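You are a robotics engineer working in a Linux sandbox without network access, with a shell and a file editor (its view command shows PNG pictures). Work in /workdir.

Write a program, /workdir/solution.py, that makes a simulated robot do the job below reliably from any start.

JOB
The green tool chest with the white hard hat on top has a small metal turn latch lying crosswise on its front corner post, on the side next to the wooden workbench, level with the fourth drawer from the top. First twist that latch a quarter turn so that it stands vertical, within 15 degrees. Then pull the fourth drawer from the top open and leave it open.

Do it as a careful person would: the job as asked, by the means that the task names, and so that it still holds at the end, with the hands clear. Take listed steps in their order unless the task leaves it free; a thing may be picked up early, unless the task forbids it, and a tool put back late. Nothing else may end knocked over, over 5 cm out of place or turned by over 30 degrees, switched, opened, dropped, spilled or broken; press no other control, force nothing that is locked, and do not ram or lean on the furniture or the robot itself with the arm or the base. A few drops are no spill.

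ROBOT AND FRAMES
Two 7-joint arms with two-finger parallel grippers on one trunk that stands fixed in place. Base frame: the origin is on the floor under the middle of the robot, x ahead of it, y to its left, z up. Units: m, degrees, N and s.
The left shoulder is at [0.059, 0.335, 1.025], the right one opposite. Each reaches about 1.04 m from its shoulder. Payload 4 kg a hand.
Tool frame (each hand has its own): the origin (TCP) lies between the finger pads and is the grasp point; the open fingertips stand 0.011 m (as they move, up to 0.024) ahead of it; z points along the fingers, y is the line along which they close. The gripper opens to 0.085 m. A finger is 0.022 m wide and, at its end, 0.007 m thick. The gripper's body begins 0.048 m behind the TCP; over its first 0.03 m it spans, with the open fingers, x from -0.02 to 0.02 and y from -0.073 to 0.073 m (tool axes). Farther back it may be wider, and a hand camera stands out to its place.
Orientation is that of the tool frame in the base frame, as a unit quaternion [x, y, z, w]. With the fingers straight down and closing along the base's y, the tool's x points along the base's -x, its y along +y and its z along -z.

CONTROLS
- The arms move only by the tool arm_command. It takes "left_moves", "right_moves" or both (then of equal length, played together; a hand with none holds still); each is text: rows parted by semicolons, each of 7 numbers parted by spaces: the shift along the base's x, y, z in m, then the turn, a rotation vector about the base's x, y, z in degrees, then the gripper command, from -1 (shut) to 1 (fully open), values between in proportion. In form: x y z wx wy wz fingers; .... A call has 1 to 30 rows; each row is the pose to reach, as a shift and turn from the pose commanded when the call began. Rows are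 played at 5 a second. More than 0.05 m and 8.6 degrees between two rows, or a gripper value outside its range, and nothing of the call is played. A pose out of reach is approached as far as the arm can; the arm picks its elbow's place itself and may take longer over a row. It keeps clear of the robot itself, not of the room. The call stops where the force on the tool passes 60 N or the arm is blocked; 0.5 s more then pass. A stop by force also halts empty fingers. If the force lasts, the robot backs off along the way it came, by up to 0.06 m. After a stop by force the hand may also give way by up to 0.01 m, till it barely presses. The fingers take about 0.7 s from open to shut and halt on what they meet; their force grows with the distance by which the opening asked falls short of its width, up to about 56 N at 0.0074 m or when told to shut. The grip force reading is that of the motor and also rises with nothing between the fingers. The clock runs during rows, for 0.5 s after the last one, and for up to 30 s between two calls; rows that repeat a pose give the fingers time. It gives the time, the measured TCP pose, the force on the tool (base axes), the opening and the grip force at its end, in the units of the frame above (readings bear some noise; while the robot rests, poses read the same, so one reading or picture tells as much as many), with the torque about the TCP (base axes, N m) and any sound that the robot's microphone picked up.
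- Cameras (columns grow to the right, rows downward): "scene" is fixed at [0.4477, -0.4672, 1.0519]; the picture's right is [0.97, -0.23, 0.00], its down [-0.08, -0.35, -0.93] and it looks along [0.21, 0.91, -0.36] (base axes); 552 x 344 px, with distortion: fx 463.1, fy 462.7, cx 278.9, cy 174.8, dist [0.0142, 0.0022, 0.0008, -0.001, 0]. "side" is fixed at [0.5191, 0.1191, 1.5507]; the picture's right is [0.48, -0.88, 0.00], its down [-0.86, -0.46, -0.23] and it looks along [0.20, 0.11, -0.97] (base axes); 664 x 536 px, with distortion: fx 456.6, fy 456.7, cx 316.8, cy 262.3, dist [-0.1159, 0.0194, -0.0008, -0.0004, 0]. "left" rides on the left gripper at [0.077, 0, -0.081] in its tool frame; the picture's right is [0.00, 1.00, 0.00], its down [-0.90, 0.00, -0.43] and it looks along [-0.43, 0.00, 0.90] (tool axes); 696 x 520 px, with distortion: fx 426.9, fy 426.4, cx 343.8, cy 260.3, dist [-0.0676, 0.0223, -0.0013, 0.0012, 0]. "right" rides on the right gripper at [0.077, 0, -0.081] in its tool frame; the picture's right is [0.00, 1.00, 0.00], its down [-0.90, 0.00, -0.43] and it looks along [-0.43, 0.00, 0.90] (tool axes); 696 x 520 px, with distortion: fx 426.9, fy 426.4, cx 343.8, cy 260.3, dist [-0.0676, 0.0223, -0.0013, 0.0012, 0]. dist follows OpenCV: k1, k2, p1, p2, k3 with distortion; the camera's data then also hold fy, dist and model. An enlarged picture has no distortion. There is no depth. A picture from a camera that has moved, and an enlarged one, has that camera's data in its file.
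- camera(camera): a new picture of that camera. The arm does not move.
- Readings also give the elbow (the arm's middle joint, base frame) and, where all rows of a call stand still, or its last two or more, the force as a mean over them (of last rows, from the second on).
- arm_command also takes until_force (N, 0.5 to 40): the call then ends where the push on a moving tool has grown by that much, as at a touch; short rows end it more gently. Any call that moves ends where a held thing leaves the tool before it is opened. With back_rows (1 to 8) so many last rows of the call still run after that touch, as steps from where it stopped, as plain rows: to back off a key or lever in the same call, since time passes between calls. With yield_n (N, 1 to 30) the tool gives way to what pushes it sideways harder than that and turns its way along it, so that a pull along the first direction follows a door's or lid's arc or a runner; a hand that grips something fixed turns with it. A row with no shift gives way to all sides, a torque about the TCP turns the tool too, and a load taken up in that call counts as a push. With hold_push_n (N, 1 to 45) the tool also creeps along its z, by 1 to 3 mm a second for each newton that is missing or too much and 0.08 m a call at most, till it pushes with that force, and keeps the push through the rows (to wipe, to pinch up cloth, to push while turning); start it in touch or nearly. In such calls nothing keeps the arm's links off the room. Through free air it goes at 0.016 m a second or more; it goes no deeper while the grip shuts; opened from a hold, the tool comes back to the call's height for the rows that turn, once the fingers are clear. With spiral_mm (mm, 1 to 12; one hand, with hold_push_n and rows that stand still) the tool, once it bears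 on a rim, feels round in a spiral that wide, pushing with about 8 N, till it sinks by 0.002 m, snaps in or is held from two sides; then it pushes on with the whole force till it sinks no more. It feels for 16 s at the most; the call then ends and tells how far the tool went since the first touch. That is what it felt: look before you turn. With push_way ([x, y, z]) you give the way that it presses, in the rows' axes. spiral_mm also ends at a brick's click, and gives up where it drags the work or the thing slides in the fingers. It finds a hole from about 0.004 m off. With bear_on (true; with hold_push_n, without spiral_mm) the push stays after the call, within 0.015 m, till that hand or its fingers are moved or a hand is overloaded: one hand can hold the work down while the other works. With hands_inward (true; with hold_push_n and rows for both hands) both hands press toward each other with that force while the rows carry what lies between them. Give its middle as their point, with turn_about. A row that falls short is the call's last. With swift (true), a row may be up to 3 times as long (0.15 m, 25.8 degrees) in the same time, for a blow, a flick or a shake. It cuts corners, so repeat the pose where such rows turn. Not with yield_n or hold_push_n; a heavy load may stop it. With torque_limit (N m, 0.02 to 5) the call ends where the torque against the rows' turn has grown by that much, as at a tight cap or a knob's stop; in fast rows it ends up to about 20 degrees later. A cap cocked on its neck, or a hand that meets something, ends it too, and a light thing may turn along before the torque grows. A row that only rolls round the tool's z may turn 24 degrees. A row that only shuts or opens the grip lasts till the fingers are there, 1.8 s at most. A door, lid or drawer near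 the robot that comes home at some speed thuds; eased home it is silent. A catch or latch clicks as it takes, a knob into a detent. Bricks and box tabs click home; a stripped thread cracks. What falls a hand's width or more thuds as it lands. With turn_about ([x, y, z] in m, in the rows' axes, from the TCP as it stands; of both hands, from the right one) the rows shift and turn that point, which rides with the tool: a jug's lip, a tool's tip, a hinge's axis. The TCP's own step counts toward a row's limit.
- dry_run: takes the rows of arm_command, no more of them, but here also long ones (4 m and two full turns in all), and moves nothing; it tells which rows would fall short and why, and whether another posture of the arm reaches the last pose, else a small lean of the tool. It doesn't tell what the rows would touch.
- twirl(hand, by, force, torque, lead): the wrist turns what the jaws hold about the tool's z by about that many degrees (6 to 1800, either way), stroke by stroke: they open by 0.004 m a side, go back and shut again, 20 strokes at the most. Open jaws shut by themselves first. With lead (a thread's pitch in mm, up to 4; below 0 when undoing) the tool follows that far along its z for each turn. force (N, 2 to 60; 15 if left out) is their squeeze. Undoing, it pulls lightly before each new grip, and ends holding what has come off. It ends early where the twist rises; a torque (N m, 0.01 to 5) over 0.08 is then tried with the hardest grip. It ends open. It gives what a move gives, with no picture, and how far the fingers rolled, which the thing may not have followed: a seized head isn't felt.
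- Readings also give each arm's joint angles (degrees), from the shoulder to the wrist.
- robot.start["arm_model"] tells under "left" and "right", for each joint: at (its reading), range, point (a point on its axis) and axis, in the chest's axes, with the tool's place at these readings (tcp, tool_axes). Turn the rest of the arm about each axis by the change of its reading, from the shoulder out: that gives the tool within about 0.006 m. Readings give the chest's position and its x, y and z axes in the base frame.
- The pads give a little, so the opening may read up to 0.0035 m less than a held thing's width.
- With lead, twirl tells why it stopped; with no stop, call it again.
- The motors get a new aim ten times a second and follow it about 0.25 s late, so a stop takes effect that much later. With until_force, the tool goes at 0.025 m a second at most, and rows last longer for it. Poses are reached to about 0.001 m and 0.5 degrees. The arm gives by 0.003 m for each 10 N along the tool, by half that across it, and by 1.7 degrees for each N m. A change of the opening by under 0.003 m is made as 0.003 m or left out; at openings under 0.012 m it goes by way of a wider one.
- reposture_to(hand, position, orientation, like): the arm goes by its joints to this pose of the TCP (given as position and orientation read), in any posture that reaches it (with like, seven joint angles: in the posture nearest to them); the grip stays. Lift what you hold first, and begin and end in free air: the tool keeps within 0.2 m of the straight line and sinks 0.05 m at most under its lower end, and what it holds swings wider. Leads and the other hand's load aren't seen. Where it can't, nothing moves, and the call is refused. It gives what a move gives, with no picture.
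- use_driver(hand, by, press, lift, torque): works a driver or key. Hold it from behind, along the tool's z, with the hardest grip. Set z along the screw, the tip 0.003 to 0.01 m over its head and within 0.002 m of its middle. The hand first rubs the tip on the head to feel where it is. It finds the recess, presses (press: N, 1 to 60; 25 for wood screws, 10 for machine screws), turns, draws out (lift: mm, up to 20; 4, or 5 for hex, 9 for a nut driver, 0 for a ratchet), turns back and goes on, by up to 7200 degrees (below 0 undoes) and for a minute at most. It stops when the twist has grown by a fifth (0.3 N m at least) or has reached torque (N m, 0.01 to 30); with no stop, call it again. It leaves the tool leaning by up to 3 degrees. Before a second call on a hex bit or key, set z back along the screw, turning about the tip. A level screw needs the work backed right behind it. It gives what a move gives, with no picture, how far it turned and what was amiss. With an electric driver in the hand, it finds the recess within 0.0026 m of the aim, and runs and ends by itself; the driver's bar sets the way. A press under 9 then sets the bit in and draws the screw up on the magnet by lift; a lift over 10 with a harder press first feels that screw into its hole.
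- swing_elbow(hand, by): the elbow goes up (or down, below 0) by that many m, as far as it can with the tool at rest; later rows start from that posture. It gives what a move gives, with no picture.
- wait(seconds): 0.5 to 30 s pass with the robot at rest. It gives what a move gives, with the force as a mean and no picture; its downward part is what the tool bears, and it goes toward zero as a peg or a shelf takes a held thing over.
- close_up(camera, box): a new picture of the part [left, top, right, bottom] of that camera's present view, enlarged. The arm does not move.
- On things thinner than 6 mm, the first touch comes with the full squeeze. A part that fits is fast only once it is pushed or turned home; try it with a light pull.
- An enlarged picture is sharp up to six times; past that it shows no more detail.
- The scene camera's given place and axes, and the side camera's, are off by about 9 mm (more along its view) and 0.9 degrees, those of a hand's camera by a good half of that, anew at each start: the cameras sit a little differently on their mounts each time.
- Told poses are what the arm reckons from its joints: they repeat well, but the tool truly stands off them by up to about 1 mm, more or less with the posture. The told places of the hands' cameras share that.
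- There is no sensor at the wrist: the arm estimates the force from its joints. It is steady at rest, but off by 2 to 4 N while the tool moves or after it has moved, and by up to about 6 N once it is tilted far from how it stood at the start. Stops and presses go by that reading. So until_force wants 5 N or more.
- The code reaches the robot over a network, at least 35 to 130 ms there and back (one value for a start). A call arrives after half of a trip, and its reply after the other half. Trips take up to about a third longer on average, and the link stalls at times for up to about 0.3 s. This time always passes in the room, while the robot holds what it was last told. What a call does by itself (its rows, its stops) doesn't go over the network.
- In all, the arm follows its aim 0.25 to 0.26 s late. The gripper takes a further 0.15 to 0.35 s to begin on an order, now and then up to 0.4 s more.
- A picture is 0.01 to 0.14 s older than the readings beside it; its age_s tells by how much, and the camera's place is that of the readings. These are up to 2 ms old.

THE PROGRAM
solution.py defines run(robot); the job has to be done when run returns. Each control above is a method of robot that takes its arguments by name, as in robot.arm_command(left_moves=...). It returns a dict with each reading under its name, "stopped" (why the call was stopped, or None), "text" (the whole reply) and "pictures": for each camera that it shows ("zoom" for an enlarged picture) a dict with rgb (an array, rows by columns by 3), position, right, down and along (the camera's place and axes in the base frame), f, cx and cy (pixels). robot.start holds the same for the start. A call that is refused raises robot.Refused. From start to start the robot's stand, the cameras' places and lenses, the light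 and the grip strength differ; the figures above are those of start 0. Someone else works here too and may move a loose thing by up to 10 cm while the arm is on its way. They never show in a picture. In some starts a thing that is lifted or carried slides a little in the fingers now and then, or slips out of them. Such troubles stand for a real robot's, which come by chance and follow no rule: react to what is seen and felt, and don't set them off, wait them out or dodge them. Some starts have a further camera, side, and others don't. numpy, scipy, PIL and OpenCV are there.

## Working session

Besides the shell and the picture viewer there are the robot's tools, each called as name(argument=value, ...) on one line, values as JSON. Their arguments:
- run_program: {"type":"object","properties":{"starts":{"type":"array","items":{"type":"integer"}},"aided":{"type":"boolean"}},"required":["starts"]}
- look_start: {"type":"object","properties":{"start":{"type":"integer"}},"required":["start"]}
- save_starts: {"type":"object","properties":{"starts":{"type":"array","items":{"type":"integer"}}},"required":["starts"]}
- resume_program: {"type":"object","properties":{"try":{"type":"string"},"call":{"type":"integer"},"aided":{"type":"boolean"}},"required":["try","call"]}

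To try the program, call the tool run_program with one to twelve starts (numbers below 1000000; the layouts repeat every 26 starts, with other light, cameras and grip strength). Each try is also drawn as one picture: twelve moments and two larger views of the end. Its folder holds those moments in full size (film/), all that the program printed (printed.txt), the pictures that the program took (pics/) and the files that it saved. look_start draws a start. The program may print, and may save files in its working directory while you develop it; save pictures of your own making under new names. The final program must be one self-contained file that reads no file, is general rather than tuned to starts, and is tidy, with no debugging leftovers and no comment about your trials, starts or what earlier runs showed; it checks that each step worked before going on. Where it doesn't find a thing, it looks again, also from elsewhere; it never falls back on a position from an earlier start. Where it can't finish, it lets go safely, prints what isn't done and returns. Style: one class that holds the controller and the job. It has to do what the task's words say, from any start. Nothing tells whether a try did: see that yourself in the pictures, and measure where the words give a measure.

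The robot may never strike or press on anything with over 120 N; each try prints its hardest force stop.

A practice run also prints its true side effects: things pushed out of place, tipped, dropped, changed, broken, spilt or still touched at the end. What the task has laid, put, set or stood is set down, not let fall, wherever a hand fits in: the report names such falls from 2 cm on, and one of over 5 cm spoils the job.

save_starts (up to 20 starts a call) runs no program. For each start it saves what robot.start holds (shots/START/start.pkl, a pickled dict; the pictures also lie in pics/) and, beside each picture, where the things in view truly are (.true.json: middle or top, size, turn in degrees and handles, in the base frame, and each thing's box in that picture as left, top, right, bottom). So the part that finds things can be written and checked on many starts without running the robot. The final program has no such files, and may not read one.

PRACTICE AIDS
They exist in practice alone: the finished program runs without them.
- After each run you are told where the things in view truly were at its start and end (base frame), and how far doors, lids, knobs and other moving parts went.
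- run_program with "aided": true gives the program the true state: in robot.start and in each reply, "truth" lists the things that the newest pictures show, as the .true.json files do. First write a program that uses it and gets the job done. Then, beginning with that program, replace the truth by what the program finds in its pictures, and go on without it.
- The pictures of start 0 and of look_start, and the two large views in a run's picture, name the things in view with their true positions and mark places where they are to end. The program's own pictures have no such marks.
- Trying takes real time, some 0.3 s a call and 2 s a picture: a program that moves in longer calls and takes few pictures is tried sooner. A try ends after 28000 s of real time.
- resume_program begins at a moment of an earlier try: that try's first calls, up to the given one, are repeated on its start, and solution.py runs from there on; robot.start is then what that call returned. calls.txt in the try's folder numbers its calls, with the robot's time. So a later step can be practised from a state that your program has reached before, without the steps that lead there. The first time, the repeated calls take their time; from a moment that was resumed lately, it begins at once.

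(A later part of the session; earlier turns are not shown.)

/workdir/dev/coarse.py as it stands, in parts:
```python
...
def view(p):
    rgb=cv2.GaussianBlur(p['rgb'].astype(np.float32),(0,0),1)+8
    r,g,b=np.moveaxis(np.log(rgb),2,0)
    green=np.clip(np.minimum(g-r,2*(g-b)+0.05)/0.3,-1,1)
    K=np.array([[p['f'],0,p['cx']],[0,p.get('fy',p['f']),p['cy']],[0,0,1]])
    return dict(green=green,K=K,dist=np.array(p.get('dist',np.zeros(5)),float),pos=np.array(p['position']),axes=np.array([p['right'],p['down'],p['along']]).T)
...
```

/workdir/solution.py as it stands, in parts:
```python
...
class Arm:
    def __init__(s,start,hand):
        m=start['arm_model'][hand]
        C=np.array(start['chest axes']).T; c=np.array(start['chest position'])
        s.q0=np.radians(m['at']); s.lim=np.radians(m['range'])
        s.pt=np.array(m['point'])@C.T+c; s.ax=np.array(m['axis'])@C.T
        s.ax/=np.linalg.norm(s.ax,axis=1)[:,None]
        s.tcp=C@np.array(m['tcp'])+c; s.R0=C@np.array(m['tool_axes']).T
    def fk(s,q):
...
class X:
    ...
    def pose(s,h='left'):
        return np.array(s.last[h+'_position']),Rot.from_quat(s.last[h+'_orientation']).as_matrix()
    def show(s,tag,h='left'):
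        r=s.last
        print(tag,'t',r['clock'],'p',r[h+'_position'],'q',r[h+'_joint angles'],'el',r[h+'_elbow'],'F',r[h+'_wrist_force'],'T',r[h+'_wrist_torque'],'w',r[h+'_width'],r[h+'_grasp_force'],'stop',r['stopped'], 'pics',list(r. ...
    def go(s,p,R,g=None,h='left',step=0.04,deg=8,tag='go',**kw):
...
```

```bash
cd /workdir; cat > dev/core.py <<'E'
"""Twists the tool chest's latch upright, then pulls its fourth drawer open.

The chest is found by fitting a dimensioned model of its front to the pictures.
The left hand does the work while the right one is held out of its way.

Chest frame: the origin is on the floor under the chest's left front corner,
x points into the chest, y to its left (toward the workbench) and z up.
"""
import cv2
import numpy as np
from scipy.ndimage import gaussian_filter1d, map_coordinates
from scipy.optimize import least_squares
from scipy.spatial.transform import Rotation

# The chest and its drawers (m).
CHEST_WIDTH, CHEST_DEPTH = 0.68, 0.50
CHEST_BOTTOM, CHEST_TOP = 0.125, 0.96
PULL_BOTTOMS = np.array([0.9035, 0.810, 0.717, 0.6235, 0.530, 0.325])
PULL_HEIGHT, PULL_DEPTH, PULL_INSET = 0.024, 0.036, 0.050
PANEL_THICKNESS = 0.015
FOURTH_PULL_Z = PULL_BOTTOMS[3] + PULL_HEIGHT / 2
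FOURTH_TOP = 0.650

# The latch: its pivot, and for its two parts (front x, tail, length, half width).
PIVOT = np.array([0.0, -0.011, 0.585])
PLATE = (-0.007, 0.0065, 0.0405, 0.007)
RIB = (-0.028, 0.0065, 0.0305, 0.003)

# The gripper.
FULL_OPENING = 0.085
TIP_AHEAD = 0.024

# The job.
LATCH_TOLERANCE = 7.0
GRIP_Y = -0.14
FIRST_PULL, ROOM_FROM_ABOVE, FULL_PULL = 0.14, 0.125, 0.36
ATTEMPTS = 3

UP, RIGHT = np.array([0.0, 0.0, 1.0]), np.array([0.0, -1.0, 0.0])


def turn(axis, degrees):
    """Rotation matrix about a unit axis."""
    return cv2.Rodrigues(np.radians(degrees) * np.asarray(axis, float))[0]


def rotation_vector(matrix):
    return Rotation.from_matrix(matrix).as_rotvec()


def tool_axes(camera_side, pitch=0.0):
    """Tool axes in the chest frame: fingers toward the chest, then pitched down."""
    ahead = np.array([1.0, 0.0, 0.0])
    return turn([0, 1, 0], pitch) @ np.c_[camera_side, np.cross(ahead, camera_side), ahead]


def latch_direction(angle):
    """The way that the latch points: 0 degrees is crosswise, 90 straight down."""
    return turn([1, 0, 0], angle) @ RIGHT


def box_distance(points, low, high):
    return np.linalg.norm(points - np.clip(points, low, high), axis=1)


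class ChestJob:
    def __init__(self, robot):
        self.robot = robot
        self.state = robot.start
        self.opening = {"left": FULL_OPENING, "right": FULL_OPENING}
        self.chest = None            # x, y, z and yaw of the chest frame
        self.mount = np.zeros(6)     # how the left camera sits off its told place
        self.drawer_out = 0.0
        self.engaged = False         # whether the fingers stand round a part
        self.todo = ["twist the latch upright", "pull the fourth drawer open"]

    # ---------------------------------------------------------------- frames

    def chest_axes(self):
        return turn(UP, np.degrees(self.chest[3]))

    def to_base(self, points):
        return np.asarray(points) @ self.chest_axes().T + self.chest[:3]

    def to_chest(self, points):
        return (np.asarray(points) - self.chest[:3]) @ self.chest_axes()

    def pose(self, hand="left"):
        return (np.array(self.state[hand + "_position"]),
                Rotation.from_quat(self.state[hand + "_orientation"]).as_matrix())

    def joints(self, hand="left"):
        return np.array(self.state[hand + "_joint angles"], float)

    def place(self):
        """The left TCP in the chest frame."""
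        return self.to_chest(self.pose()[0])

    # ------------------------------------------------------------ kinematics

    def forward(self, joints, hand="left"):
        """TCP, tool axes, and each joint's point and axis, in the base frame."""
        start = self.robot.start
        model = start["arm_model"][hand]
        rotation, shift = np.array(start["chest axes"]).T, np.array(start["chest position"])
        points, axes = [], []
        for point, axis, change in zip(np.array(model["point"]), model["axis"], joints - model["at"]):
            points.append(rotation @ point + shift)
            axes.append(rotation @ axis)
            rotation = rotation @ turn(axis, change)
            shift = points[-1] - rotation @ point
        return (rotation @ model["tcp"] + shift, rotation @ np.transpose(model["tool_axes"]),
                np.array(points), np.array(axes))

    def inverse(self, position, rotation, swivel):
        """Left joint angles for a pose, with joint 3 at swivel and the wrist not flipped."""
        joints = self.joints()
        joints[2] = swivel
        free = [0, 1, 3, 4, 5, 6]
        for _ in range(80):
            tcp, tool, points, axes = self.forward(joints)
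            error = np.r_[position - tcp, 0.3 * rotation_vector(rotation @ tool.T)]
            if np.linalg.norm(error) < 1e-4:
                low, high = np.transpose(self.robot.start["arm_model"]["left"]["range"])
                return joints if np.all((joints > low + 2) & (joints < high - 2)) else None
            jacobian = np.r_[np.cross(axes, tcp - points).T, 0.3 * axes.T][:, free]
            step = np.degrees(jacobian.T @ np.linalg.solve(jacobian @ jacobian.T + 1e-4 * np.eye(6), error))
            joints[free] += step * min(1.0, 15 / np.abs(step).max())
            if abs(joints[4]) > 100:
                joints[4:] = joints[4] + 180, -joints[5], joints[6] + 180
            joints = (joints + 180) % 360 - 180
        return None

    def spheres(self, joints, hand="left"):
        """Centres and radii of balls that cover an arm, its cameras and its open fingers."""
        tcp, tool, points, _ = self.forward(joints, hand)
        on_tool = np.array([[0, 0, -0.24], [0, 0, -0.17], [0, 0, -0.10], [0.06, 0, -0.17],
                            [0.085, 0, -0.085], [0, 0.05, -0.04], [0, -0.05, -0.04], [0, 0, 0]])
        centres = np.r_[np.linspace(points[1], points[3], 6)[2:],
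                        np.linspace(points[3], points[5], 5)[1:], tcp + on_tool @ tool.T]
        radii = [0.06, 0.06, 0.075, 0.08] + [0.06] * 4 + [0.05, 0.05, 0.05, 0.04] + [0.03] * 4
        return centres, np.array(radii)

    def clearances(self, joints, other_arm):
        """Gap from each ball of the left arm to the chest, the bench side and the robot."""
        centres, radii = self.spheres(joints)
        local = self.to_chest(centres)
        other_centres, other_radii = other_arm
        distances = [
            box_distance(local, [-PULL_DEPTH, -CHEST_WIDTH, 0], [CHEST_DEPTH, 0, CHEST_TOP + 0.15]),
            box_distance(local, [-PULL_DEPTH - self.drawer_out, -CHEST_WIDTH, FOURTH_TOP - 0.1],
                         [0, 0, FOURTH_TOP]),
            box_distance(local, [-3, 0.075, 0], [1, 1, 0.93]),
            box_distance(centres, [-0.15, -0.47, 0.69], [0.17, 0.47, 0.74]),
            (np.linalg.norm(centres[:, None] - other_centres, axis=2) - other_radii).min(axis=1),
        ]
        return np.min(distances, axis=0) - radii

    # --------------------------------------------------------------- control

    def play(self, steps, hand="left", **options):
        """Plays rows of (shift, turn) at the present opening; returns why it stopped."""
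        fingers = 2 * self.opening[hand] / FULL_OPENING - 1
        rows = "; ".join(" ".join(f"{value:.5f}" for value in (*step, fingers)) for step in steps)
        self.state = self.robot.arm_command(**{hand + "_moves": rows}, **options)
        return self.state["stopped"]

    def shift(self, by, spin=(0.0, 0.0, 0.0), hand="left", speed=0.18, turn_rate=40, **options):
        """A straight move by a shift (m) and a turn (degrees), both in the base's axes."""
        seconds = max(np.linalg.norm(by) / speed, np.linalg.norm(spin) / turn_rate)
        count = int(np.clip(np.ceil(5 * seconds), 1, 30))
        return self.play(np.outer(np.arange(1, count + 1) / count, np.r_[by, spin]), hand, **options)

    def glide(self, point, axes=None, **options):
        """A straight move of the left hand to a pose in the chest frame."""
        position, rotation = self.pose()
        goal = rotation if axes is None else self.chest_axes() @ axes
        return self.shift(self.to_base(point) - position,
                          np.degrees(rotation_vector(goal @ rotation.T)), **options)

    def travel(self, point, axes):
        """Takes the left arm to a pose in the chest frame, in its roomiest posture."""
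        position, rotation = self.to_base(point), self.chest_axes() @ axes
        here, other_arm = self.joints(), self.spheres(self.joints("right"), "right")
        choices = []
        for swivel in range(0, 51, 5):
            joints = self.inverse(position, rotation, swivel)
            if joints is None:
                continue
            gaps = np.array([self.clearances(q, other_arm) for q in np.linspace(here, joints, 13)[1:]])
            if gaps.min() > 0.005:
                crowding = (np.maximum(0.12 - gaps, 0) ** 2).sum(axis=1)
                choices.append((crowding.mean() + crowding[-1] + 4e-5 * swivel, joints.tolist()))
        if not choices:
            raise RuntimeError("the left arm has no clear way to its next pose")
        self.state = self.robot.reposture_to(
            hand="left", position=position.tolist(),
            orientation=Rotation.from_matrix(rotation).as_quat().tolist(), like=min(choices)[1])
        self.expect_free(self.state["stopped"])
        if np.linalg.norm(self.pose()[0] - position) > 0.01:
            raise RuntimeError("the left arm did not reach its pose")

    def fingers(self, opening):
        """Drives the left fingers to an opening; returns the width that they reach."""
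        self.opening["left"] = opening
        self.play(np.zeros((3, 6)))
        return self.state["left_width"]

    @staticmethod
    def expect_free(stopped):
        if stopped:
            raise RuntimeError(f"a move through free air was {stopped}")

    # ------------------------------------------------------------ perception
#PERCEPTION#
    # --------------------------------------------------------------- the job

    def make_room(self):
        """Parks the right hand high on its own side and brings the left one before the chest."""
        position = self.pose("right")[0]
        shoulder = self.forward(self.joints("right"), "right")[2][1]
        park = shoulder + [0.27, -0.03, 0.03]
        park -= self.chest_axes()[:, 0] * max(self.to_chest(park)[0] + 0.2, 0)
        bearings = [np.degrees(np.arctan2(*(p - shoulder)[1::-1])) for p in (position, park)]
        self.expect_free(self.shift(park - position, UP * (bearings[1] - bearings[0]), hand="right"))
        self.expect_free(self.glide([-0.28, -0.18, 0.92]))

    def survey(self):
        """Looks at the chest's latch corner from three sides; returns the last view."""
        self.travel([-0.22, -0.13, 0.74], tool_axes(UP, 30))
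        self.views.append(self.look())
        self.refine()
        self.travel([-0.12, -0.04, PIVOT[2]], tool_axes(UP))
        self.views.append(self.look())
        self.travel([-0.11, -0.02, PIVOT[2]], tool_axes(RIGHT))
        self.views.append(self.look())
        self.refine()

    def twist_latch(self, angle):
        """Pinches the rib where it stands and rolls the wrist about the latch's pivot."""
        along = latch_direction(angle)
        grip = PIVOT + 0.008 * along + [PLATE[0] - 0.004 - TIP_AHEAD, 0, 0]
        self.opening["left"] = 0.03
        self.expect_free(self.glide(grip - [0.04, 0, 0], tool_axes(along)))
        self.engaged = True
        self.glide(grip, tool_axes(along), speed=0.05, until_force=10)
        if 0.003 < self.fingers(0.001) < 0.009:
            axis = self.chest_axes()[:, 0]
            self.shift(np.zeros(3), (91.5 - angle) * axis, turn_rate=30, torque_limit=2.0,
                       turn_about=(self.to_base(PIVOT) - self.pose()[0]).tolist())
        self.let_go(0.025, 0.075)

    def pull_from_front(self):
        """Pinches the pull strip from the front and draws the drawer part of the way out."""
        grip = np.array([-self.drawer_out - 0.008 - TIP_AHEAD, GRIP_Y, FOURTH_PULL_Z])
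        self.travel(grip - [0.07, 0, 0], tool_axes(RIGHT))
        self.fingers(0.05)
        self.engaged = True
        self.glide(grip, tool_axes(RIGHT), speed=0.05, until_force=10)
        if abs(self.fingers(0.0) - PULL_HEIGHT) < 0.006:
            self.pull_to(FIRST_PULL)
        self.let_go(0.05, 0.04)
        self.expect_free(self.glide([self.place()[0] - 0.01, GRIP_Y, FOURTH_TOP + 0.12], tool_axes(RIGHT, 45)))

    def pull_from_above(self, goal):
        """Straddles the drawer's front and its pull strip and draws the drawer out."""
        thickness = PANEL_THICKNESS + PULL_DEPTH
        grip = np.array([PANEL_THICKNESS - thickness / 2 - self.drawer_out, GRIP_Y, FOURTH_PULL_Z])
        self.opening["left"] = 0.078
        self.expect_free(self.glide(grip + 0.06 * UP, tool_axes(RIGHT, 90)))
        self.engaged = True
        blocked = self.glide(grip, tool_axes(RIGHT, 90), speed=0.05, until_force=10)
        if not blocked and abs(self.fingers(0.0) - thickness) < 0.008:
            self.pull_to(goal)
        self.let_go(0.078, 0.13)

    def pull_to(self, goal):
        before = self.place()[0]
        self.shift((self.drawer_out - goal) * self.chest_axes()[:, 0], speed=0.06)
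        self.drawer_out += before - self.place()[0]

    def let_go(self, opening, distance):
        """Opens the fingers and draws the hand straight back."""
        self.fingers(opening)
        stopped = self.shift(-distance * self.pose()[1][:, 2], speed=0.1)
        self.engaged = False
        self.expect_free(stopped)

    def work(self):
        self.find_chest()
        self.make_room()
        self.survey()
        self.twist_latch(0.0)
        self.look()
        self.pull_from_front()
        self.travel([-self.drawer_out - 0.01, GRIP_Y, FOURTH_TOP + 0.12], tool_axes(RIGHT, 90))
        self.look()
        self.pull_from_above(FULL_PULL)
        self.look()


def run(robot):
    ChestJob(robot).work()
E
cat > dev/hooks.py <<'E'

# ---------------- dev hooks
import pickle as _pickle
class _Proxy:
    def __init__(s,robot):
        s._r=robot;s.start=robot.start;s.Refused=robot.Refused;s.log=[('start',{},robot.start)];s.job=None
    def __getattr__(s,name):
        f=getattr(s._r,name)
        def call(**kw):
            r=f(**kw);s.log.append((name,kw,r))
            if 'left_position' in r:
                j=s.job;c=lambda p:(j.to_chest(p).round(4).tolist() if j.chest is not None else p)
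                extra=[l for l in r['text'].split('\n') if not l.startswith(('left_','right_','chest','clock','left joints','right joints'))]
                tr=[t['now'] for n in ('turn bolt','fourth') for t in r.get('truth',[]) if t['name'].startswith(n)]
                gap=j.clearances(j.joints(),j.spheres(j.joints('right'),'right'))[:8].min() if j.chest is not None else 0
                print(len(s.log)-1,name[:4],r['clock'],c(r['left_position']),'q',[int(round(v)) for v in r['left_joint angles']],'el',np.round(c(r['left_elbow']),2).tolist(),'gap %.3f'%gap,'F',r['left_wrist_force'],'T',r['left_wrist_torque'],'w',r['left_width'],r['left_grasp_force'],tr,extra or '')
            return r
        return call
def _truth(start):
    b=[t for t in start['truth'] if t['name'].startswith('turn bolt')][0]
    yaw=np.arctan2(b['axis'][1],b['axis'][0])
    p=np.array(b['pivot'])+turn(UP,np.degrees(yaw))@[0.004,0.011,0]
    return np.array([p[0],p[1],0,yaw])
def run(robot):
    p=_Proxy(robot);job=_Job(p);p.job=job
    try: job.work()
    finally:
        _pickle.dump(p.log,open('log.pkl','wb'))
        print('chest',job.chest,'mount',job.mount)
E
cat > dev/aid.py <<'E'

class _Job(ChestJob):
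    def find_chest(s): s.chest=_truth(s.robot.start); s.views=[]
    def refine(s): pass
    def look(s): return s.robot.camera(camera='left')
E
cat dev/core.py dev/aid.py dev/hooks.py > solution.py
```

```text
(no output)
```

run_program(starts=[1,2,5], aided=true)

```text
start 1: the program ran to its end; ended at 82 s after 32 calls; force stops 0; side effects: none; picture: runs/007_start1/film.png
truly, at the start (base frame, m): turn bolt of the tool chest middle [0.884, 0.495, 0.585], turned to 0.0 degrees (shut 0.0, open 90.0); fourth tool chest drawer middle [1.026, 0.18, 0.592], slid to 0.0 (shut 0.0, open 0.375); new nine-volt battery middle [0.52, 0.72, 0.888], turned 180.0 degrees; laser measure middle [0.32, 0.76, 0.894], turned -90.0 degrees; smoke alarm test button middle [0.622, 0.74, 0.92], slid to -0.0 (shut 0.0, open 0.003); smoke alarm middle [0.65, 0.74, 0.898], turned 0.0 degrees; old nine-volt battery middle [0.678, 0.74, 0.91], turned 0.0 degrees; battery pack b middle [0.5, 0.92, 0.906], turned 180.0 degrees
truly, at the end (base frame, m): turn bolt of the tool chest middle [0.884, 0.509, 0.571], turned to 90.0 degrees (shut 0.0, open 90.0); fourth tool chest drawer middle [0.667, 0.18, 0.592], slid to 0.3595 (shut 0.0, open 0.375); new nine-volt battery middle [0.52, 0.72, 0.888], turned 180.0 degrees; smoke alarm middle [0.65, 0.74, 0.898], turned 0.0 degrees; smoke alarm test button middle [0.622, 0.74, 0.92], slid to -0.0 (shut 0.0, open 0.003); old nine-volt battery middle [0.678, 0.74, 0.91], turned 0.0 degrees
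truly, parts that move: turn bolt of the tool chest turns from 0 (shut) to 90 (open) degrees: 0 at the start, 0 to 90 on the way, 90 at the end; fourth tool chest drawer slides from 0 (shut) to 375 (open) mm: 0 at the start, 0 to 359.5 on the way, 359.5 at the end; smoke alarm test button slides from 0 (shut) to 3 (open) mm: -0 at the start, -0 to -0 on the way, -0 at the end; top tool chest drawer slides from 0 (shut) to 375 (open) mm: 0 at the start, 0 to 0 on the way, 0 at the end; second tool chest drawer slides from 0 (shut) to 375 (open) mm: 0 at the start, 0 to 0 on the way, 0 at the end; third tool chest drawer slides from 0 (shut) to 375 (open) mm: 0 at the start, 0 to 0 on the way, 0 at the end; fifth tool chest drawer slides from 0 (shut) to 375 (open) mm: 0 at the start, 0 to 0 on the way, 0 at the end; moisture meter button slides from 0 (shut) to 3 (open) mm: -0 at the start, -0 to -0 on the way, -0 at the end
0.0] 
17 arm_ 43.9 [-0.102, -0.14, 0.6357] q [27, 114, 49, 78, -36, -74, 44] el [-0.49, -0.36, 0.85] gap 0.145 F [5.7, -0.2, 5.9] T [0.26, 0.75, -0.19] w 0.05 0.0 [90.0, 0.0] 
18 arm_ 47.2 [-0.032, -0.1395, 0.6348] q [21, 113, 52, 63, -35, -64, 49] el [-0.48, -0.32, 0.85] gap 0.145 F [3.5, -0.7, 6.5] T [0.23, 0.81, -0.17] w 0.05 0.1 [90.0, 0.0] 
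19 arm_ 49.0 [-0.0319, -0.1398, 0.6353] q [21, 114, 52, 62, -35, -64, 50] el [-0.48, -0.32, 0.85] gap 0.152 F [3.9, -0.9, 6.4] T [0.06, 0.52, -0.12] w 0.0235 44.8 [90.0, 0.0] 
20 arm_ 52.0 [-0.1717, -0.1395, 0.6354] q [31, 116, 46, 89, -40, -84, 40] el [-0.51, -0.38, 0.84] gap 0.151 F [10.7, 1.6, 6.6] T [0.35, 0.51, -0.06] w 0.0231 44.8 [90.0, 0.1398] 
21 arm_ 54.6 [-0.1718, -0.1395, 0.6354] q [31, 116, 46, 89, -40, -84, 40] el [-0.51, -0.38, 0.83] gap 0.126 F [6.4, 0.5, 6.6] T [0.23, 0.79, -0.44] w 0.05 0.0 [90.0, 0.1398] 
22 arm_ 55.6 [-0.2123, -0.1405, 0.635] q [33, 117, 43, 96, -42, -89, 37] el [-0.52, -0.39, 0.83] gap 0.126 F [6.6, 0.5, 5.4] T [0.12, 0.83, -0.32] w 0.05 0.0 [90.0, 0.1398] 
23 arm_ 57.9 [-0.2222, -0.1389, 0.7699] q [36, 78, 72, 117, 44, -67, 8] el [-0.5, -0.42, 1.11] gap 0.116 F [4.2, -1.5, 2.6] T [0.22, 0.56, 0.03] w 0.05 0.1 [90.0, 0.1398] 
24 repo 65.9 [-0.1506, -0.1397, 0.7697] q [-2, 68, 7, 40, -6, 71, 97] el [-0.45, -0.17, 1.18] gap 0.161 F [1.0, -0.9, 1.0] T [0.05, 0.14, -0.15] w 0.05 0.0 [90.0, 0.1398] 
26 arm_ 67.2 [-0.1493, -0.1409, 0.696] q [-2, 74, 8, 40, -8, 66, 98] el [-0.43, -0.17, 1.14] gap 0.055 F [0.6, -1.1, 1.4] T [0.12, 0.09, 0.01] w 0.0779 0.0 [90.0, 0.1398] 
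27 arm_ 70.2 [-0.1506, -0.1394, 0.6356] q [-2, 80, 7, 39, -8, 61, 97] el [-0.43, -0.17, 1.1] gap 0.054 F [1.1, -1.4, 1.5] T [0.22, 0.17, 0.05] w 0.0779 0.1 [90.0, 0.1398] 
28 arm_ 72.4 [-0.1503, -0.1393, 0.6353] q [-2, 80, 7, 39, -8, 61, 97] el [-0.42, -0.17, 1.1] gap 0.055 F [-2.2, -0.8, 2.1] T [-0.15, -1.01, -0.38] w 0.054 44.7 [90.0, 0.1397] 
29 arm_ 77.6 [-0.37, -0.1391, 0.6349] q [-5, 59, 2, 101, -8, 19, 103] el [-0.48, -0.15, 1.24] gap 0.055 F [5.5, -0.9, 1.6] T [0.52, -0.1, -0.4] w 0.0536 44.1 [90.0, 0.3593] 
30 arm_ 80.1 [-0.3709, -0.1399, 0.635] q [-4, 59, 3, 100, -8, 21, 103] el [-0.48, -0.16, 1.24] gap 0.154 F [-0.2, -1.0, 1.2] T [0.06, -0.08, 0.04] w 0.0783 0.0 [90.0, 0.3595] 
31 arm_ 82.0 [-0.3703, -0.1392, 0.7657] q [-2, 43, 6, 101, -8, 36, 103] el [-0.55, -0.17, 1.33] gap 0.155 F [1.3, -0.6, 1.0] T [0.09, 0.09, -0.16] w 0.0783 0.0 [90.0, 0.3595] 
chest [0.899 0.52  0.    0.   ] mount [0. 0. 0. 0. 0. 0.]

start 2: the program ran to its end; ended at 72 s after 32 calls; force stops 0; side effects: none; picture: runs/007_start2/film.png
truly, at the start (base frame, m): turn bolt of the tool chest middle [0.693, -0.204, 0.585], turned to 0.0 degrees (shut 0.0, open 90.0); fourth tool chest drawer middle [0.57, -0.528, 0.592], slid to 0.0 (shut 0.0, open 0.375); top tool chest drawer middle [0.57, -0.528, 0.872], slid to 0.0 (shut 0.0, open 0.375); second tool chest drawer middle [0.57, -0.528, 0.779], slid to 0.0 (shut 0.0, open 0.375); third tool chest drawer middle [0.57, -0.528, 0.685], slid to 0.0 (shut 0.0, open 0.375); new nine-volt battery middle [0.594, 0.212, 0.888], turned 135.0 degrees; smoke alarm test button middle [0.68, 0.154, 0.92], slid to -0.0 (shut 0.0, open 0.003); smoke alarm middle [0.7, 0.134, 0.898], turned -45.0 degrees; caulking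 gun middle [0.518, -0.698, 0.983], turned 143.0 degrees; old nine-volt battery middle [0.72, 0.115, 0.91], turned -45.0 degrees; hard hat middle [0.735, -0.495, 1.03], turned -155.0 degrees; laser measure middle [0.481, 0.382, 0.894], turned -135.0 degrees
truly, at the end (base frame, m): turn bolt of the tool chest middle [0.702, -0.195, 0.571], turned to 90.0 degrees (shut 0.0, open 90.0); fourth tool chest drawer middle [0.316, -0.273, 0.592], slid to 0.3598 (shut 0.0, open 0.375); new nine-volt battery middle [0.594, 0.212, 0.888], turned 135.0 degrees; top tool chest drawer middle [0.57, -0.528, 0.872], slid to 0.0 (shut 0.0, open 0.375); smoke alarm middle [0.7, 0.134, 0.898], turned -45.0 degrees; smoke alarm test button middle [0.68, 0.154, 0.92], slid to -0.0 (shut 0.0, open 0.003); old nine-volt battery middle [0.72, 0.115, 0.91], turned -45.0 degrees; second tool chest drawer middle [0.57, -0.528, 0.779], slid to 0.0 (shut 0.0, open 0.375); caulking gun middle [0.518, -0.698, 0.983], turned 143.0 degrees
truly, parts that move: turn bolt of the tool chest turns from 0 (shut) to 90 (open) degrees: 0 at the start, 0 to 90 on the way, 90 at the end; fourth tool chest drawer slides from 0 (shut) to 375 (open) mm: 0 at the start, 0 to 359.8 on the way, 359.8 at the end; top tool chest drawer slides from 0 (shut) to 375 (open) mm: 0 at the start, 0 to 0 on the way, 0 at the end; second tool chest drawer slides from 0 (shut) to 375 (open) mm: 0 at the start, 0 to 0 on the way, 0 at the end; third tool chest drawer slides from 0 (shut) to 375 (open) mm: 0 at the start, 0 to 0 on the way, 0 at the end; smoke alarm test button slides from 0 (shut) to 3 (open) mm: -0 at the start, -0 to -0 on the way, -0 at the end; fifth tool chest drawer slides from 0 (shut) to 375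 (open) mm: 0 at the start, 0 to 0 on the way, 0 at the end
5 [-0.1021, -0.1401, 0.6358] q [52, 100, 1, 77, -7, -87, 89] el [-0.43, -0.14, 0.95] gap 0.098 F [-1.6, 0.6, 2.3] T [0.04, 0.49, 0.12] w 0.05 0.0 [90.0, 0.0] 
18 arm_ 40.9 [-0.0324, -0.1396, 0.6349] q [51, 102, 2, 62, -7, -74, 90] el [-0.43, -0.13, 0.94] gap 0.098 F [-3.3, 1.0, 0.8] T [-0.16, 0.52, 0.27] w 0.05 0.0 [90.0, 0.0] 
19 arm_ 42.7 [-0.0315, -0.1399, 0.6354] q [51, 103, 2, 61, -7, -74, 90] el [-0.43, -0.13, 0.93] gap 0.126 F [-0.6, -0.5, 0.6] T [-0.49, 0.42, -0.07] w 0.0232 49.3 [90.0, 0.0] 
20 arm_ 45.7 [-0.1714, -0.14, 0.6355] q [52, 102, 1, 88, -8, -100, 88] el [-0.43, -0.14, 0.94] gap 0.126 F [0.6, -3.8, 1.8] T [0.21, 0.55, 0.33] w 0.0232 48.8 [90.0, 0.1399] 
21 arm_ 47.3 [-0.1717, -0.1398, 0.6356] q [52, 101, 1, 89, -8, -99, 88] el [-0.43, -0.14, 0.95] gap 0.060 F [-1.2, 0.0, 0.3] T [-0.08, 0.52, 0.19] w 0.05 0.1 [90.0, 0.1399] 
22 arm_ 48.4 [-0.2123, -0.1397, 0.6352] q [53, 102, 0, 95, -8, -106, 87] el [-0.43, -0.15, 0.94] gap 0.061 F [-0.5, -0.2, -0.3] T [-0.3, 0.34, 0.01] w 0.05 0.0 [90.0, 0.1399] 
23 arm_ 50.5 [-0.2224, -0.1401, 0.7701] q [42, 52, -13, 115, -20, -34, 110] el [-0.51, -0.07, 1.29] gap 0.038 F [-0.3, 0.0, -1.3] T [-0.09, 0.15, 0.09] w 0.05 0.0 [90.0, 0.1399] 
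24 repo 56.6 [-0.1495, -0.1397, 0.7698] q [49, 69, 0, 40, 0, 72, 87] el [-0.45, -0.11, 1.18] gap 0.163 F [0.2, -0.5, 0.5] T [0.23, -0.03, 0.09] w 0.05 0.0 [90.0, 0.1399] 
26 arm_ 57.9 [-0.1499, -0.1404, 0.6966] q [49, 75, 0, 40, 0, 66, 86] el [-0.43, -0.11, 1.14] gap 0.055 F [0.3, 0.7, 0.4] T [-0.04, 0.1, 0.21] w 0.078 0.3 [90.0, 0.1399] 
27 arm_ 61.0 [-0.1516, -0.1403, 0.6338] q [49, 81, 0, 38, 0, 62, 86] el [-0.42, -0.12, 1.09] gap 0.053 F [-1.7, 0.0, 1.8] T [0.0, -0.35, 0.02] w 0.078 0.0 [90.0, 0.1399] 
28 arm_ 63.3 [-0.1516, -0.1404, 0.6341] q [49, 80, 0, 39, 0, 60, 86] el [-0.43, -0.11, 1.1] gap 0.054 F [0.6, -0.8, 1.1] T [-0.2, 0.2, -0.16] w 0.054 48.3 [90.0, 0.1405] 
29 arm_ 67.7 [-0.3708, -0.1405, 0.6343] q [50, 59, -1, 101, 3, 19, 82] el [-0.48, -0.12, 1.24] gap 0.057 F [0.5, -3.0, 0.0] T [-0.33, 0.0, -0.2] w 0.0535 48.2 [90.0, 0.3596] 
30 arm_ 69.8 [-0.3709, -0.1406, 0.6344] q [50, 59, -1, 101, 3, 19, 82] el [-0.48, -0.12, 1.24] gap 0.155 F [1.4, 0.1, -1.2] T [-0.05, 0.07, 0.04] w 0.0785 0.1 [90.0, 0.3598] 
31 arm_ 71.8 [-0.3732, -0.1395, 0.7648] q [48, 43, -3, 102, 4, 35, 82] el [-0.55, -0.11, 1.33] gap 0.155 F [0.2, 1.2, -0.5] T [-0.08, 0.01, 0.16] w 0.0785 0.0 [90.0, 0.3598] 
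chest [ 0.7206066  -0.19705025  0.         -0.78539816] mount [0. 0. 0. 0. 0. 0.]

start 5: the program ran to its end; ended at 71 s after 32 calls; force stops 0; side effects: none; picture: runs/007_start5/film.png
truly, at the start (base frame, m): turn bolt of the tool chest middle [0.693, -0.134, 0.585], turned to 0.0 degrees (shut 0.0, open 90.0); fourth tool chest drawer middle [0.57, -0.457, 0.592], slid to 0.0 (shut 0.0, open 0.375); top tool chest drawer middle [0.57, -0.457, 0.872], slid to 0.0 (shut 0.0, open 0.375); second tool chest drawer middle [0.57, -0.457, 0.779], slid to 0.0 (shut 0.0, open 0.375); new nine-volt battery middle [0.594, 0.283, 0.888], turned 135.0 degrees; smoke alarm middle [0.7, 0.205, 0.898], turned -45.0 degrees; third tool chest drawer middle [0.57, -0.457, 0.685], slid to 0.0 (shut 0.0, open 0.375); caulking gun middle [0.518, -0.628, 0.983], turned 143.0 degrees; moisture meter middle [0.858, 0.08, 0.893], turned -133.0 degrees; caulking gun trigger middle [0.582, -0.648, 0.981], turned to -0.0 degrees (shut 0.0, open 22.0); hard hat middle [0.735, -0.424, 1.03], turned -155.0 degrees
truly, at the end (base frame, m): turn bolt of the tool chest middle [0.702, -0.124, 0.571], turned to 90.0 degrees (shut 0.0, open 90.0); fourth tool chest drawer middle [0.317, -0.204, 0.592], slid to 0.3581 (shut 0.0, open 0.375); new nine-volt battery middle [0.594, 0.283, 0.888], turned 135.0 degrees; top tool chest drawer middle [0.57, -0.457, 0.872], slid to 0.0 (shut 0.0, open 0.375); smoke alarm middle [0.7, 0.205, 0.898], turned -45.0 degrees; caulking gun middle [0.518, -0.628, 0.983], turned 143.0 degrees; second tool chest drawer middle [0.57, -0.457, 0.779], slid to 0.0 (shut 0.0, open 0.375)
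truly, parts that move: turn bolt of the tool chest turns from 0 (shut) to 90 (open) degrees: 0 at the start, 0 to 90 on the way, 90 at the end; fourth tool chest drawer slides from 0 (shut) to 375 (open) mm: 0 at the start, 0 to 358.1 on the way, 358.1 at the end; top tool chest drawer slides from 0 (shut) to 375 (open) mm: 0 at the start, 0 to 0 on the way, 0 at the end; second tool chest drawer slides from 0 (shut) to 375 (open) mm: 0 at the start, 0 to 0 on the way, 0 at the end; third tool chest drawer slides from 0 (shut) to 375 (open) mm: 0 at the start, 0 to 0 on the way, 0 at the end; caulking gun trigger turns from 0 (shut) to 22 (open) degrees: -0 at the start, -0 to -0 on the way, -0 at the end; fifth tool chest drawer slides from 0 (shut) to 375 (open) mm: 0 at the start, 0 to 0 on the way, 0 at the end
1398, 0.6355] q [45, 100, 1, 86, 0, -96, 89] el [-0.38, -0.14, 0.95] gap 0.107 F [0.7, 2.5, 0.4] T [0.03, -0.37, -0.41] w 0.0499 0.1 [90.0, 0.0] 
18 arm_ 40.5 [-0.033, -0.1397, 0.6353] q [45, 100, 1, 73, 0, -84, 89] el [-0.38, -0.14, 0.95] gap 0.107 F [0.1, 2.7, 0.2] T [0.07, -0.37, -0.28] w 0.0499 0.0 [90.0, 0.0] 
19 arm_ 42.2 [-0.032, -0.1401, 0.6359] q [45, 101, 1, 72, -1, -84, 89] el [-0.38, -0.14, 0.94] gap 0.136 F [0.5, 2.2, -0.3] T [-0.36, -0.59, -0.24] w 0.0233 53.6 [90.0, 0.0] 
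20 arm_ 45.2 [-0.1709, -0.1399, 0.6356] q [45, 103, 1, 96, 0, -109, 89] el [-0.38, -0.14, 0.93] gap 0.136 F [3.8, -2.2, 0.1] T [-0.4, -0.91, -0.47] w 0.0233 53.3 [90.0, 0.1391] 
21 arm_ 47.8 [-0.1709, -0.14, 0.6356] q [45, 103, 1, 96, 0, -109, 89] el [-0.38, -0.14, 0.93] gap 0.066 F [1.5, 0.7, 0.1] T [0.1, -0.37, -0.39] w 0.0499 0.0 [90.0, 0.1391] 
22 arm_ 48.7 [-0.2121, -0.1398, 0.6354] q [45, 105, 1, 101, 0, -116, 89] el [-0.38, -0.14, 0.92] gap 0.067 F [0.6, 1.0, 1.0] T [0.16, -0.18, -0.39] w 0.0499 0.1 [90.0, 0.1391] 
23 arm_ 50.8 [-0.222, -0.14, 0.7701] q [45, 49, 1, 125, 1, -39, 89] el [-0.47, -0.14, 1.3] gap 0.040 F [0.1, 1.4, -1.3] T [-0.34, -0.27, -0.27] w 0.0499 0.1 [90.0, 0.1391] 
24 repo 56.6 [-0.149, -0.1398, 0.7701] q [44, 60, 0, 59, 0, 61, 91] el [-0.42, -0.14, 1.23] gap 0.163 F [0.1, -0.1, -0.9] T [0.13, -0.02, -0.12] w 0.0499 0.1 [90.0, 0.1391] 
26 arm_ 58.0 [-0.1495, -0.1404, 0.6959] q [44, 67, 0, 59, 0, 54, 90] el [-0.4, -0.14, 1.19] gap 0.054 F [-0.7, 1.2, -0.5] T [-0.04, -0.12, -0.05] w 0.078 0.2 [90.0, 0.1391] 
27 arm_ 60.9 [-0.1499, -0.1396, 0.6348] q [45, 73, 0, 58, -1, 49, 91] el [-0.39, -0.14, 1.15] gap 0.052 F [0.2, 0.4, 1.0] T [-0.09, -0.05, -0.14] w 0.078 0.0 [90.0, 0.1391] 
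28 arm_ 62.7 [-0.1497, -0.1396, 0.6349] q [45, 73, 0, 58, -1, 49, 91] el [-0.39, -0.14, 1.15] gap 0.054 F [-2.9, 4.0, 0.5] T [-1.0, -1.28, -0.5] w 0.054 54.2 [90.0, 0.1382] 
29 arm_ 67.0 [-0.3694, -0.1395, 0.6345] q [44, 57, 0, 111, 2, 11, 89] el [-0.44, -0.13, 1.25] gap 0.054 F [4.3, -0.8, 0.3] T [-0.03, -0.47, 0.03] w 0.0535 53.4 [90.0, 0.358] 
30 arm_ 68.6 [-0.3706, -0.1402, 0.6356] q [43, 57, -1, 111, 2, 12, 89] el [-0.44, -0.13, 1.25] gap 0.154 F [0.7, 0.2, -0.2] T [-0.02, 0.12, -0.15] w 0.0785 0.0 [90.0, 0.3581] 
31 arm_ 70.5 [-0.3708, -0.1387, 0.7653] q [44, 39, 0, 112, -1, 28, 92] el [-0.52, -0.13, 1.35] gap 0.153 F [-0.2, 0.5, -0.7] T [-0.02, -0.03, -0.21] w 0.0785 0.1 [90.0, 0.3581] 
chest [ 0.7206066  -0.12705025  0.         -0.78539816] mount [0. 0. 0. 0. 0. 0.]
```

```bash
cd /workdir; for s in 1 2 5; do head -15 runs/007_start$s/printed.txt | cut -c1-260; echo; done; grep -h "press of\|leant\|stopped" runs/007_*/printed.txt | head
```

```text
1 arm_ 3.1 [-0.4584, 0.0447, 0.9054] q [-13, 28, 27, 99, -15, 56, -134] el [-0.64, -0.14, 1.39] gap 0.226 F [0.6, 0.2, 0.7] T [-0.04, 0.12, -0.01] w 0.0853 0.1 [0.0, 0.0] 
2 arm_ 6.1 [-0.2798, -0.1784, 0.92] q [12, 41, 26, 73, -18, 70, -166] el [-0.57, -0.24, 1.34] gap 0.226 F [-0.1, -1.4, 1.1] T [0.14, -0.23, 0.02] w 0.0853 0.2 [0.0, 0.0] 
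3 repo 16.1 [-0.2198, -0.1298, 0.74] q [-10, 64, 0, 120, 9, -64, 0] el [-0.47, -0.12, 1.21] gap 0.211 F [3.3, 1.0, 3.7] T [0.07, 0.59, -0.4] w 0.0853 0.1 [0.0, 0.0] 
5 repo 19.3 [-0.1206, -0.0396, 0.5851] q [-11, 108, 14, 66, 6, -87, -14] el [-0.45, -0.11, 0.89] gap 0.145 F [5.0, 1.1, 5.7] T [0.22, 0.83, -0.38] w 0.0853 0.1 [0.0, 0.0] 
7 repo 23.9 [-0.1103, -0.0194, 0.5848] q [-1, 113, 35, 63, -12, -84, 59] el [-0.45, -0.18, 0.85] gap 0.055 F [5.0, -0.5, 6.3] T [0.15, 0.83, -0.14] w 0.0853 0.1 [0.0, 0.0] 
9 arm_ 25.2 [-0.0741, -0.0196, 0.5856] q [-2, 113, 36, 56, -12, -76, 60] el [-0.46, -0.17, 0.86] gap 0.034 F [5.5, -0.1, 6.6] T [0.3, 0.98, -0.16] w 0.03 0.1 [0.0, 0.0] 
10 arm_ 27.4 [-0.0362, -0.0189, 0.584] q [-4, 115, 36, 45, -12, -68, 61] el [-0.46, -0.16, 0.85] gap 0.035 F [4.7, 0.0, 6.2] T [0.12, 0.86, -0.2] w 0.03 0.1 [0.0, 0.0] 
11 arm_ 29.1 [-0.0362, -0.0191, 0.5849] q [-4, 115, 36, 45, -12, -68, 61] el [-0.46, -0.15, 0.84] gap 0.035 F [4.5, 0.5, 7.6] T [0.31, 0.82, 0.02] w 0.0061 44.1 [0.0, 0.0] 
12 arm_ 32.9 [-0.0363, -0.0118, 0.5777] q [0, 122, 57, 42, -29, -64, 141] el [-0.48, -0.18, 0.8] gap 0.035 F [2.6, -2.7, 8.4] T [-0.16, 0.35, 0.08] w 0.0061 45.1 [90.0, 0.0] 
13 arm_ 35.3 [-0.0363, -0.0118, 0.5777] q [0, 121, 57, 42, -29, -64, 141] el [-0.48, -0.18, 0.8] gap 0.025 F [6.1, -0.6, 5.7] T [0.32, 0.78, -0.01] w 0.0248 0.1 [90.0, 0.0] 
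14 arm_ 36.7 [-0.1107, -0.0101, 0.5769] q [6, 121, 53, 61, -29, -78, 137] el [-0.48, -0.22, 0.8] gap 0.025 F [6.1, 0.0, 5.5] T [0.2, 0.6, -0.31] w 0.0248 0.1 [90.0, 0.0] 
16 repo 42.3 [-0.102, -0.1401, 0.6356] q [27, 114, 49, 78, -36, -74, 44] el [-0.49, -0.36, 0.85] gap 0.025 F [5.6, -0.3, 5.8] T [0.26, 0.74, -0.18] w 0.0248 0.1 [90.0, 0.0] 
17 arm_ 43.9 [-0.102, -0.14, 0.6357] q [27, 114, 49, 78, -36, -74, 44] el [-0.49, -0.36, 0.85] gap 0.145 F [5.7, -0.2, 5.9] T [0.26, 0.75, -0.19] w 0.05 0.0 [90.0, 0.0] 
18 arm_ 47.2 [-0.032, -0.1395, 0.6348] q [21, 113, 52, 63, -35, -64, 49] el [-0.48, -0.32, 0.85] gap 0.145 F [3.5, -0.7, 6.5] T [0.23, 0.81, -0.17] w 0.05 0.1 [90.0, 0.0] 
19 arm_ 49.0 [-0.0319, -0.1398, 0.6353] q [21, 114, 52, 62, -35, -64, 50] el [-0.48, -0.32, 0.85] gap 0.152 F [3.9, -0.9, 6.4] T [0.06, 0.52, -0.12] w 0.0235 44.8 [90.0, 0.0] 

1 arm_ 2.0 [-0.3569, -0.1328, 0.8907] q [46, 33, -6, 92, 4, 55, 127] el [-0.61, -0.09, 1.38] gap 0.197 F [-0.8, 0.4, -0.2] T [-0.05, -0.13, 0.09] w 0.0853 0.0 [0.0, 0.0] 
2 arm_ 3.2 [-0.2801, -0.1807, 0.9199] q [50, 41, -6, 70, 5, 69, 123] el [-0.56, -0.12, 1.34] gap 0.188 F [-0.3, 1.2, -0.2] T [-0.23, 0.03, 0.06] w 0.0853 0.1 [0.0, 0.0] 
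3 repo 10.7 [-0.22, -0.1297, 0.7406] q [50, 64, -1, 120, -5, -64, 1] el [-0.46, -0.12, 1.21] gap 0.116 F [-0.9, 0.1, -2.2] T [-0.51, 0.11, 0.09] w 0.0853 0.0 [0.0, 0.0] 
5 repo 13.8 [-0.1199, -0.0396, 0.585] q [50, 109, 19, 71, -11, -87, -17] el [-0.44, -0.13, 0.89] gap 0.133 F [-2.3, 1.0, 1.5] T [-0.05, 0.45, 0.21] w 0.0853 0.1 [0.0, 0.0] 
7 repo 19.0 [-0.1092, -0.0206, 0.5856] q [52, 110, 26, 69, -15, -84, 67] el [-0.45, -0.14, 0.88] gap 0.054 F [-2.3, 0.9, -1.4] T [-0.39, 0.16, 0.19] w 0.0853 0.1 [0.0, 0.0] 
9 arm_ 20.7 [-0.0758, -0.0186, 0.5843] q [51, 111, 26, 61, -15, -78, 68] el [-0.45, -0.13, 0.87] gap 0.035 F [-1.7, 0.4, 0.4] T [-0.07, 0.31, 0.05] w 0.0295 0.0 [0.0, 0.0] 
10 arm_ 22.9 [-0.0354, -0.0186, 0.5842] q [49, 112, 27, 52, -14, -70, 69] el [-0.45, -0.12, 0.87] gap 0.033 F [-2.2, 0.6, 1.8] T [-0.22, 0.53, 0.26] w 0.0295 0.1 [0.0, 0.0] 
11 arm_ 24.9 [-0.0355, -0.0187, 0.585] q [49, 112, 27, 52, -14, -70, 69] el [-0.45, -0.12, 0.87] gap 0.033 F [-1.6, -0.2, 1.6] T [0.11, 0.28, 0.32] w 0.006 48.0 [-0.0, 0.0] 
12 arm_ 28.7 [-0.0355, -0.0109, 0.5772] q [57, 119, 50, 49, -34, -64, 147] el [-0.48, -0.16, 0.82] gap 0.033 F [-3.3, -1.3, 2.2] T [0.0, 1.32, 0.36] w 0.006 48.4 [90.0, 0.0] 
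13 arm_ 30.7 [-0.0355, -0.011, 0.577] q [57, 119, 50, 49, -34, -64, 148] el [-0.48, -0.16, 0.82] gap 0.025 F [-1.0, -1.5, 1.7] T [-0.19, 0.53, 0.43] w 0.0248 0.1 [90.0, 0.0] 
14 arm_ 32.2 [-0.1101, -0.0119, 0.5775] q [64, 119, 47, 67, -36, -76, 141] el [-0.49, -0.21, 0.81] gap 0.027 F [-1.1, 1.1, 0.5] T [-0.32, 0.48, -0.12] w 0.0248 0.0 [90.0, 0.0] 
16 repo 35.8 [-0.1024, -0.1402, 0.6356] q [52, 100, 1, 77, -7, -87, 89] el [-0.43, -0.14, 0.95] gap 0.013 F [-1.6, 0.7, 2.5] T [0.05, 0.55, 0.14] w 0.0248 0.0 [90.0, 0.0] 
17 arm_ 37.5 [-0.1021, -0.1401, 0.6358] q [52, 100, 1, 77, -7, -87, 89] el [-0.43, -0.14, 0.95] gap 0.098 F [-1.6, 0.6, 2.3] T [0.04, 0.49, 0.12] w 0.05 0.0 [90.0, 0.0] 
18 arm_ 40.9 [-0.0324, -0.1396, 0.6349] q [51, 102, 2, 62, -7, -74, 90] el [-0.43, -0.13, 0.94] gap 0.098 F [-3.3, 1.0, 0.8] T [-0.16, 0.52, 0.27] w 0.05 0.0 [90.0, 0.0] 
19 arm_ 42.7 [-0.0315, -0.1399, 0.6354] q [51, 103, 2, 61, -7, -74, 90] el [-0.43, -0.13, 0.93] gap 0.126 F [-0.6, -0.5, 0.6] T [-0.49, 0.42, -0.07] w 0.0232 49.3 [90.0, 0.0] 

1 arm_ 1.6 [-0.2818, -0.0877, 0.8185] q [33, 42, -9, 90, 8, 48, 135] el [-0.52, -0.08, 1.34] gap 0.175 F [-0.2, 0.3, 0.1] T [-0.06, -0.11, 0.07] w 0.0852 0.0 [0.0, 0.0] 
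2 arm_ 3.7 [-0.2801, -0.1792, 0.9191] q [42, 34, -12, 84, 7, 63, 125] el [-0.55, -0.13, 1.37] gap 0.186 F [-0.4, 0.3, 0.4] T [-0.05, -0.08, -0.15] w 0.0852 0.1 [0.0, 0.0] 
3 repo 11.5 [-0.22, -0.1293, 0.7399] q [41, 66, -1, 129, 3, -75, 1] el [-0.41, -0.11, 1.2] gap 0.162 F [-0.6, 0.4, -0.9] T [-0.21, -0.36, -0.11] w 0.0852 0.0 [0.0, 0.0] 
5 repo 14.8 [-0.1197, -0.0396, 0.5845] q [44, 109, 19, 78, -5, -96, -19] el [-0.39, -0.13, 0.88] gap 0.133 F [1.2, 2.4, 1.1] T [0.32, -0.19, -0.42] w 0.0852 0.0 [0.0, 0.0] 
7 repo 19.6 [-0.1101, -0.0194, 0.5845] q [50, 113, 31, 75, -15, -93, 60] el [-0.4, -0.17, 0.86] gap 0.055 F [0.3, 1.6, 0.0] T [-0.21, -0.38, -0.11] w 0.0852 0.0 [0.0, 0.0] 
9 arm_ 21.1 [-0.0744, -0.0191, 0.5847] q [49, 112, 31, 69, -15, -86, 61] el [-0.4, -0.17, 0.86] gap 0.033 F [1.2, 1.8, 0.4] T [-0.07, -0.2, -0.38] w 0.0295 0.0 [0.0, 0.0] 
10 arm_ 23.9 [-0.0357, -0.0193, 0.5859] q [48, 112, 32, 61, -14, -79, 62] el [-0.4, -0.16, 0.86] gap 0.035 F [0.9, 2.4, 0.7] T [-0.04, -0.35, -0.42] w 0.0295 0.0 [0.0, 0.0] 
11 arm_ 25.7 [-0.0357, -0.0193, 0.5853] q [48, 112, 32, 61, -14, -79, 62] el [-0.4, -0.16, 0.86] gap 0.032 F [1.4, 1.6, 0.8] T [0.04, -0.23, -0.34] w 0.006 53.4 [-0.0, 0.0] 
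12 arm_ 29.4 [-0.0355, -0.0116, 0.5774] q [58, 122, 55, 60, -35, -71, 137] el [-0.44, -0.21, 0.8] gap 0.032 F [-2.3, 3.3, 0.5] T [-0.34, 0.72, -0.39] w 0.006 53.2 [90.0, 0.0] 
13 arm_ 31.0 [-0.0355, -0.0117, 0.5774] q [58, 122, 55, 60, -35, -71, 138] el [-0.44, -0.21, 0.8] gap 0.026 F [1.5, 1.6, -0.2] T [-0.21, -0.32, -0.34] w 0.0247 0.1 [90.0, 0.0] 
14 arm_ 32.3 [-0.1103, -0.0116, 0.5786] q [59, 120, 45, 74, -30, -86, 138] el [-0.44, -0.22, 0.81] gap 0.025 F [1.1, 1.2, -0.7] T [-0.19, -0.37, -0.33] w 0.0247 0.0 [90.0, 0.0] 
16 repo 35.6 [-0.1016, -0.1396, 0.6355] q [45, 100, 1, 86, 0, -96, 89] el [-0.38, -0.14, 0.95] gap 0.026 F [0.3, 2.7, 0.4] T [0.02, -0.42, -0.45] w 0.0247 0.1 [90.0, 0.0] 
17 arm_ 37.1 [-0.1017, -0.1398, 0.6355] q [45, 100, 1, 86, 0, -96, 89] el [-0.38, -0.14, 0.95] gap 0.107 F [0.7, 2.5, 0.4] T [0.03, -0.37, -0.41] w 0.0499 0.1 [90.0, 0.0] 
18 arm_ 40.5 [-0.033, -0.1397, 0.6353] q [45, 100, 1, 73, 0, -84, 89] el [-0.38, -0.14, 0.95] gap 0.107 F [0.1, 2.7, 0.2] T [0.07, -0.37, -0.28] w 0.0499 0.0 [90.0, 0.0] 
19 arm_ 42.2 [-0.032, -0.1401, 0.6359] q [45, 101, 1, 72, -1, -84, 89] el [-0.38, -0.14, 0.94] gap 0.136 F [0.5, 2.2, -0.3] T [-0.36, -0.59, -0.24] w 0.0233 53.6 [90.0, 0.0] 
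```

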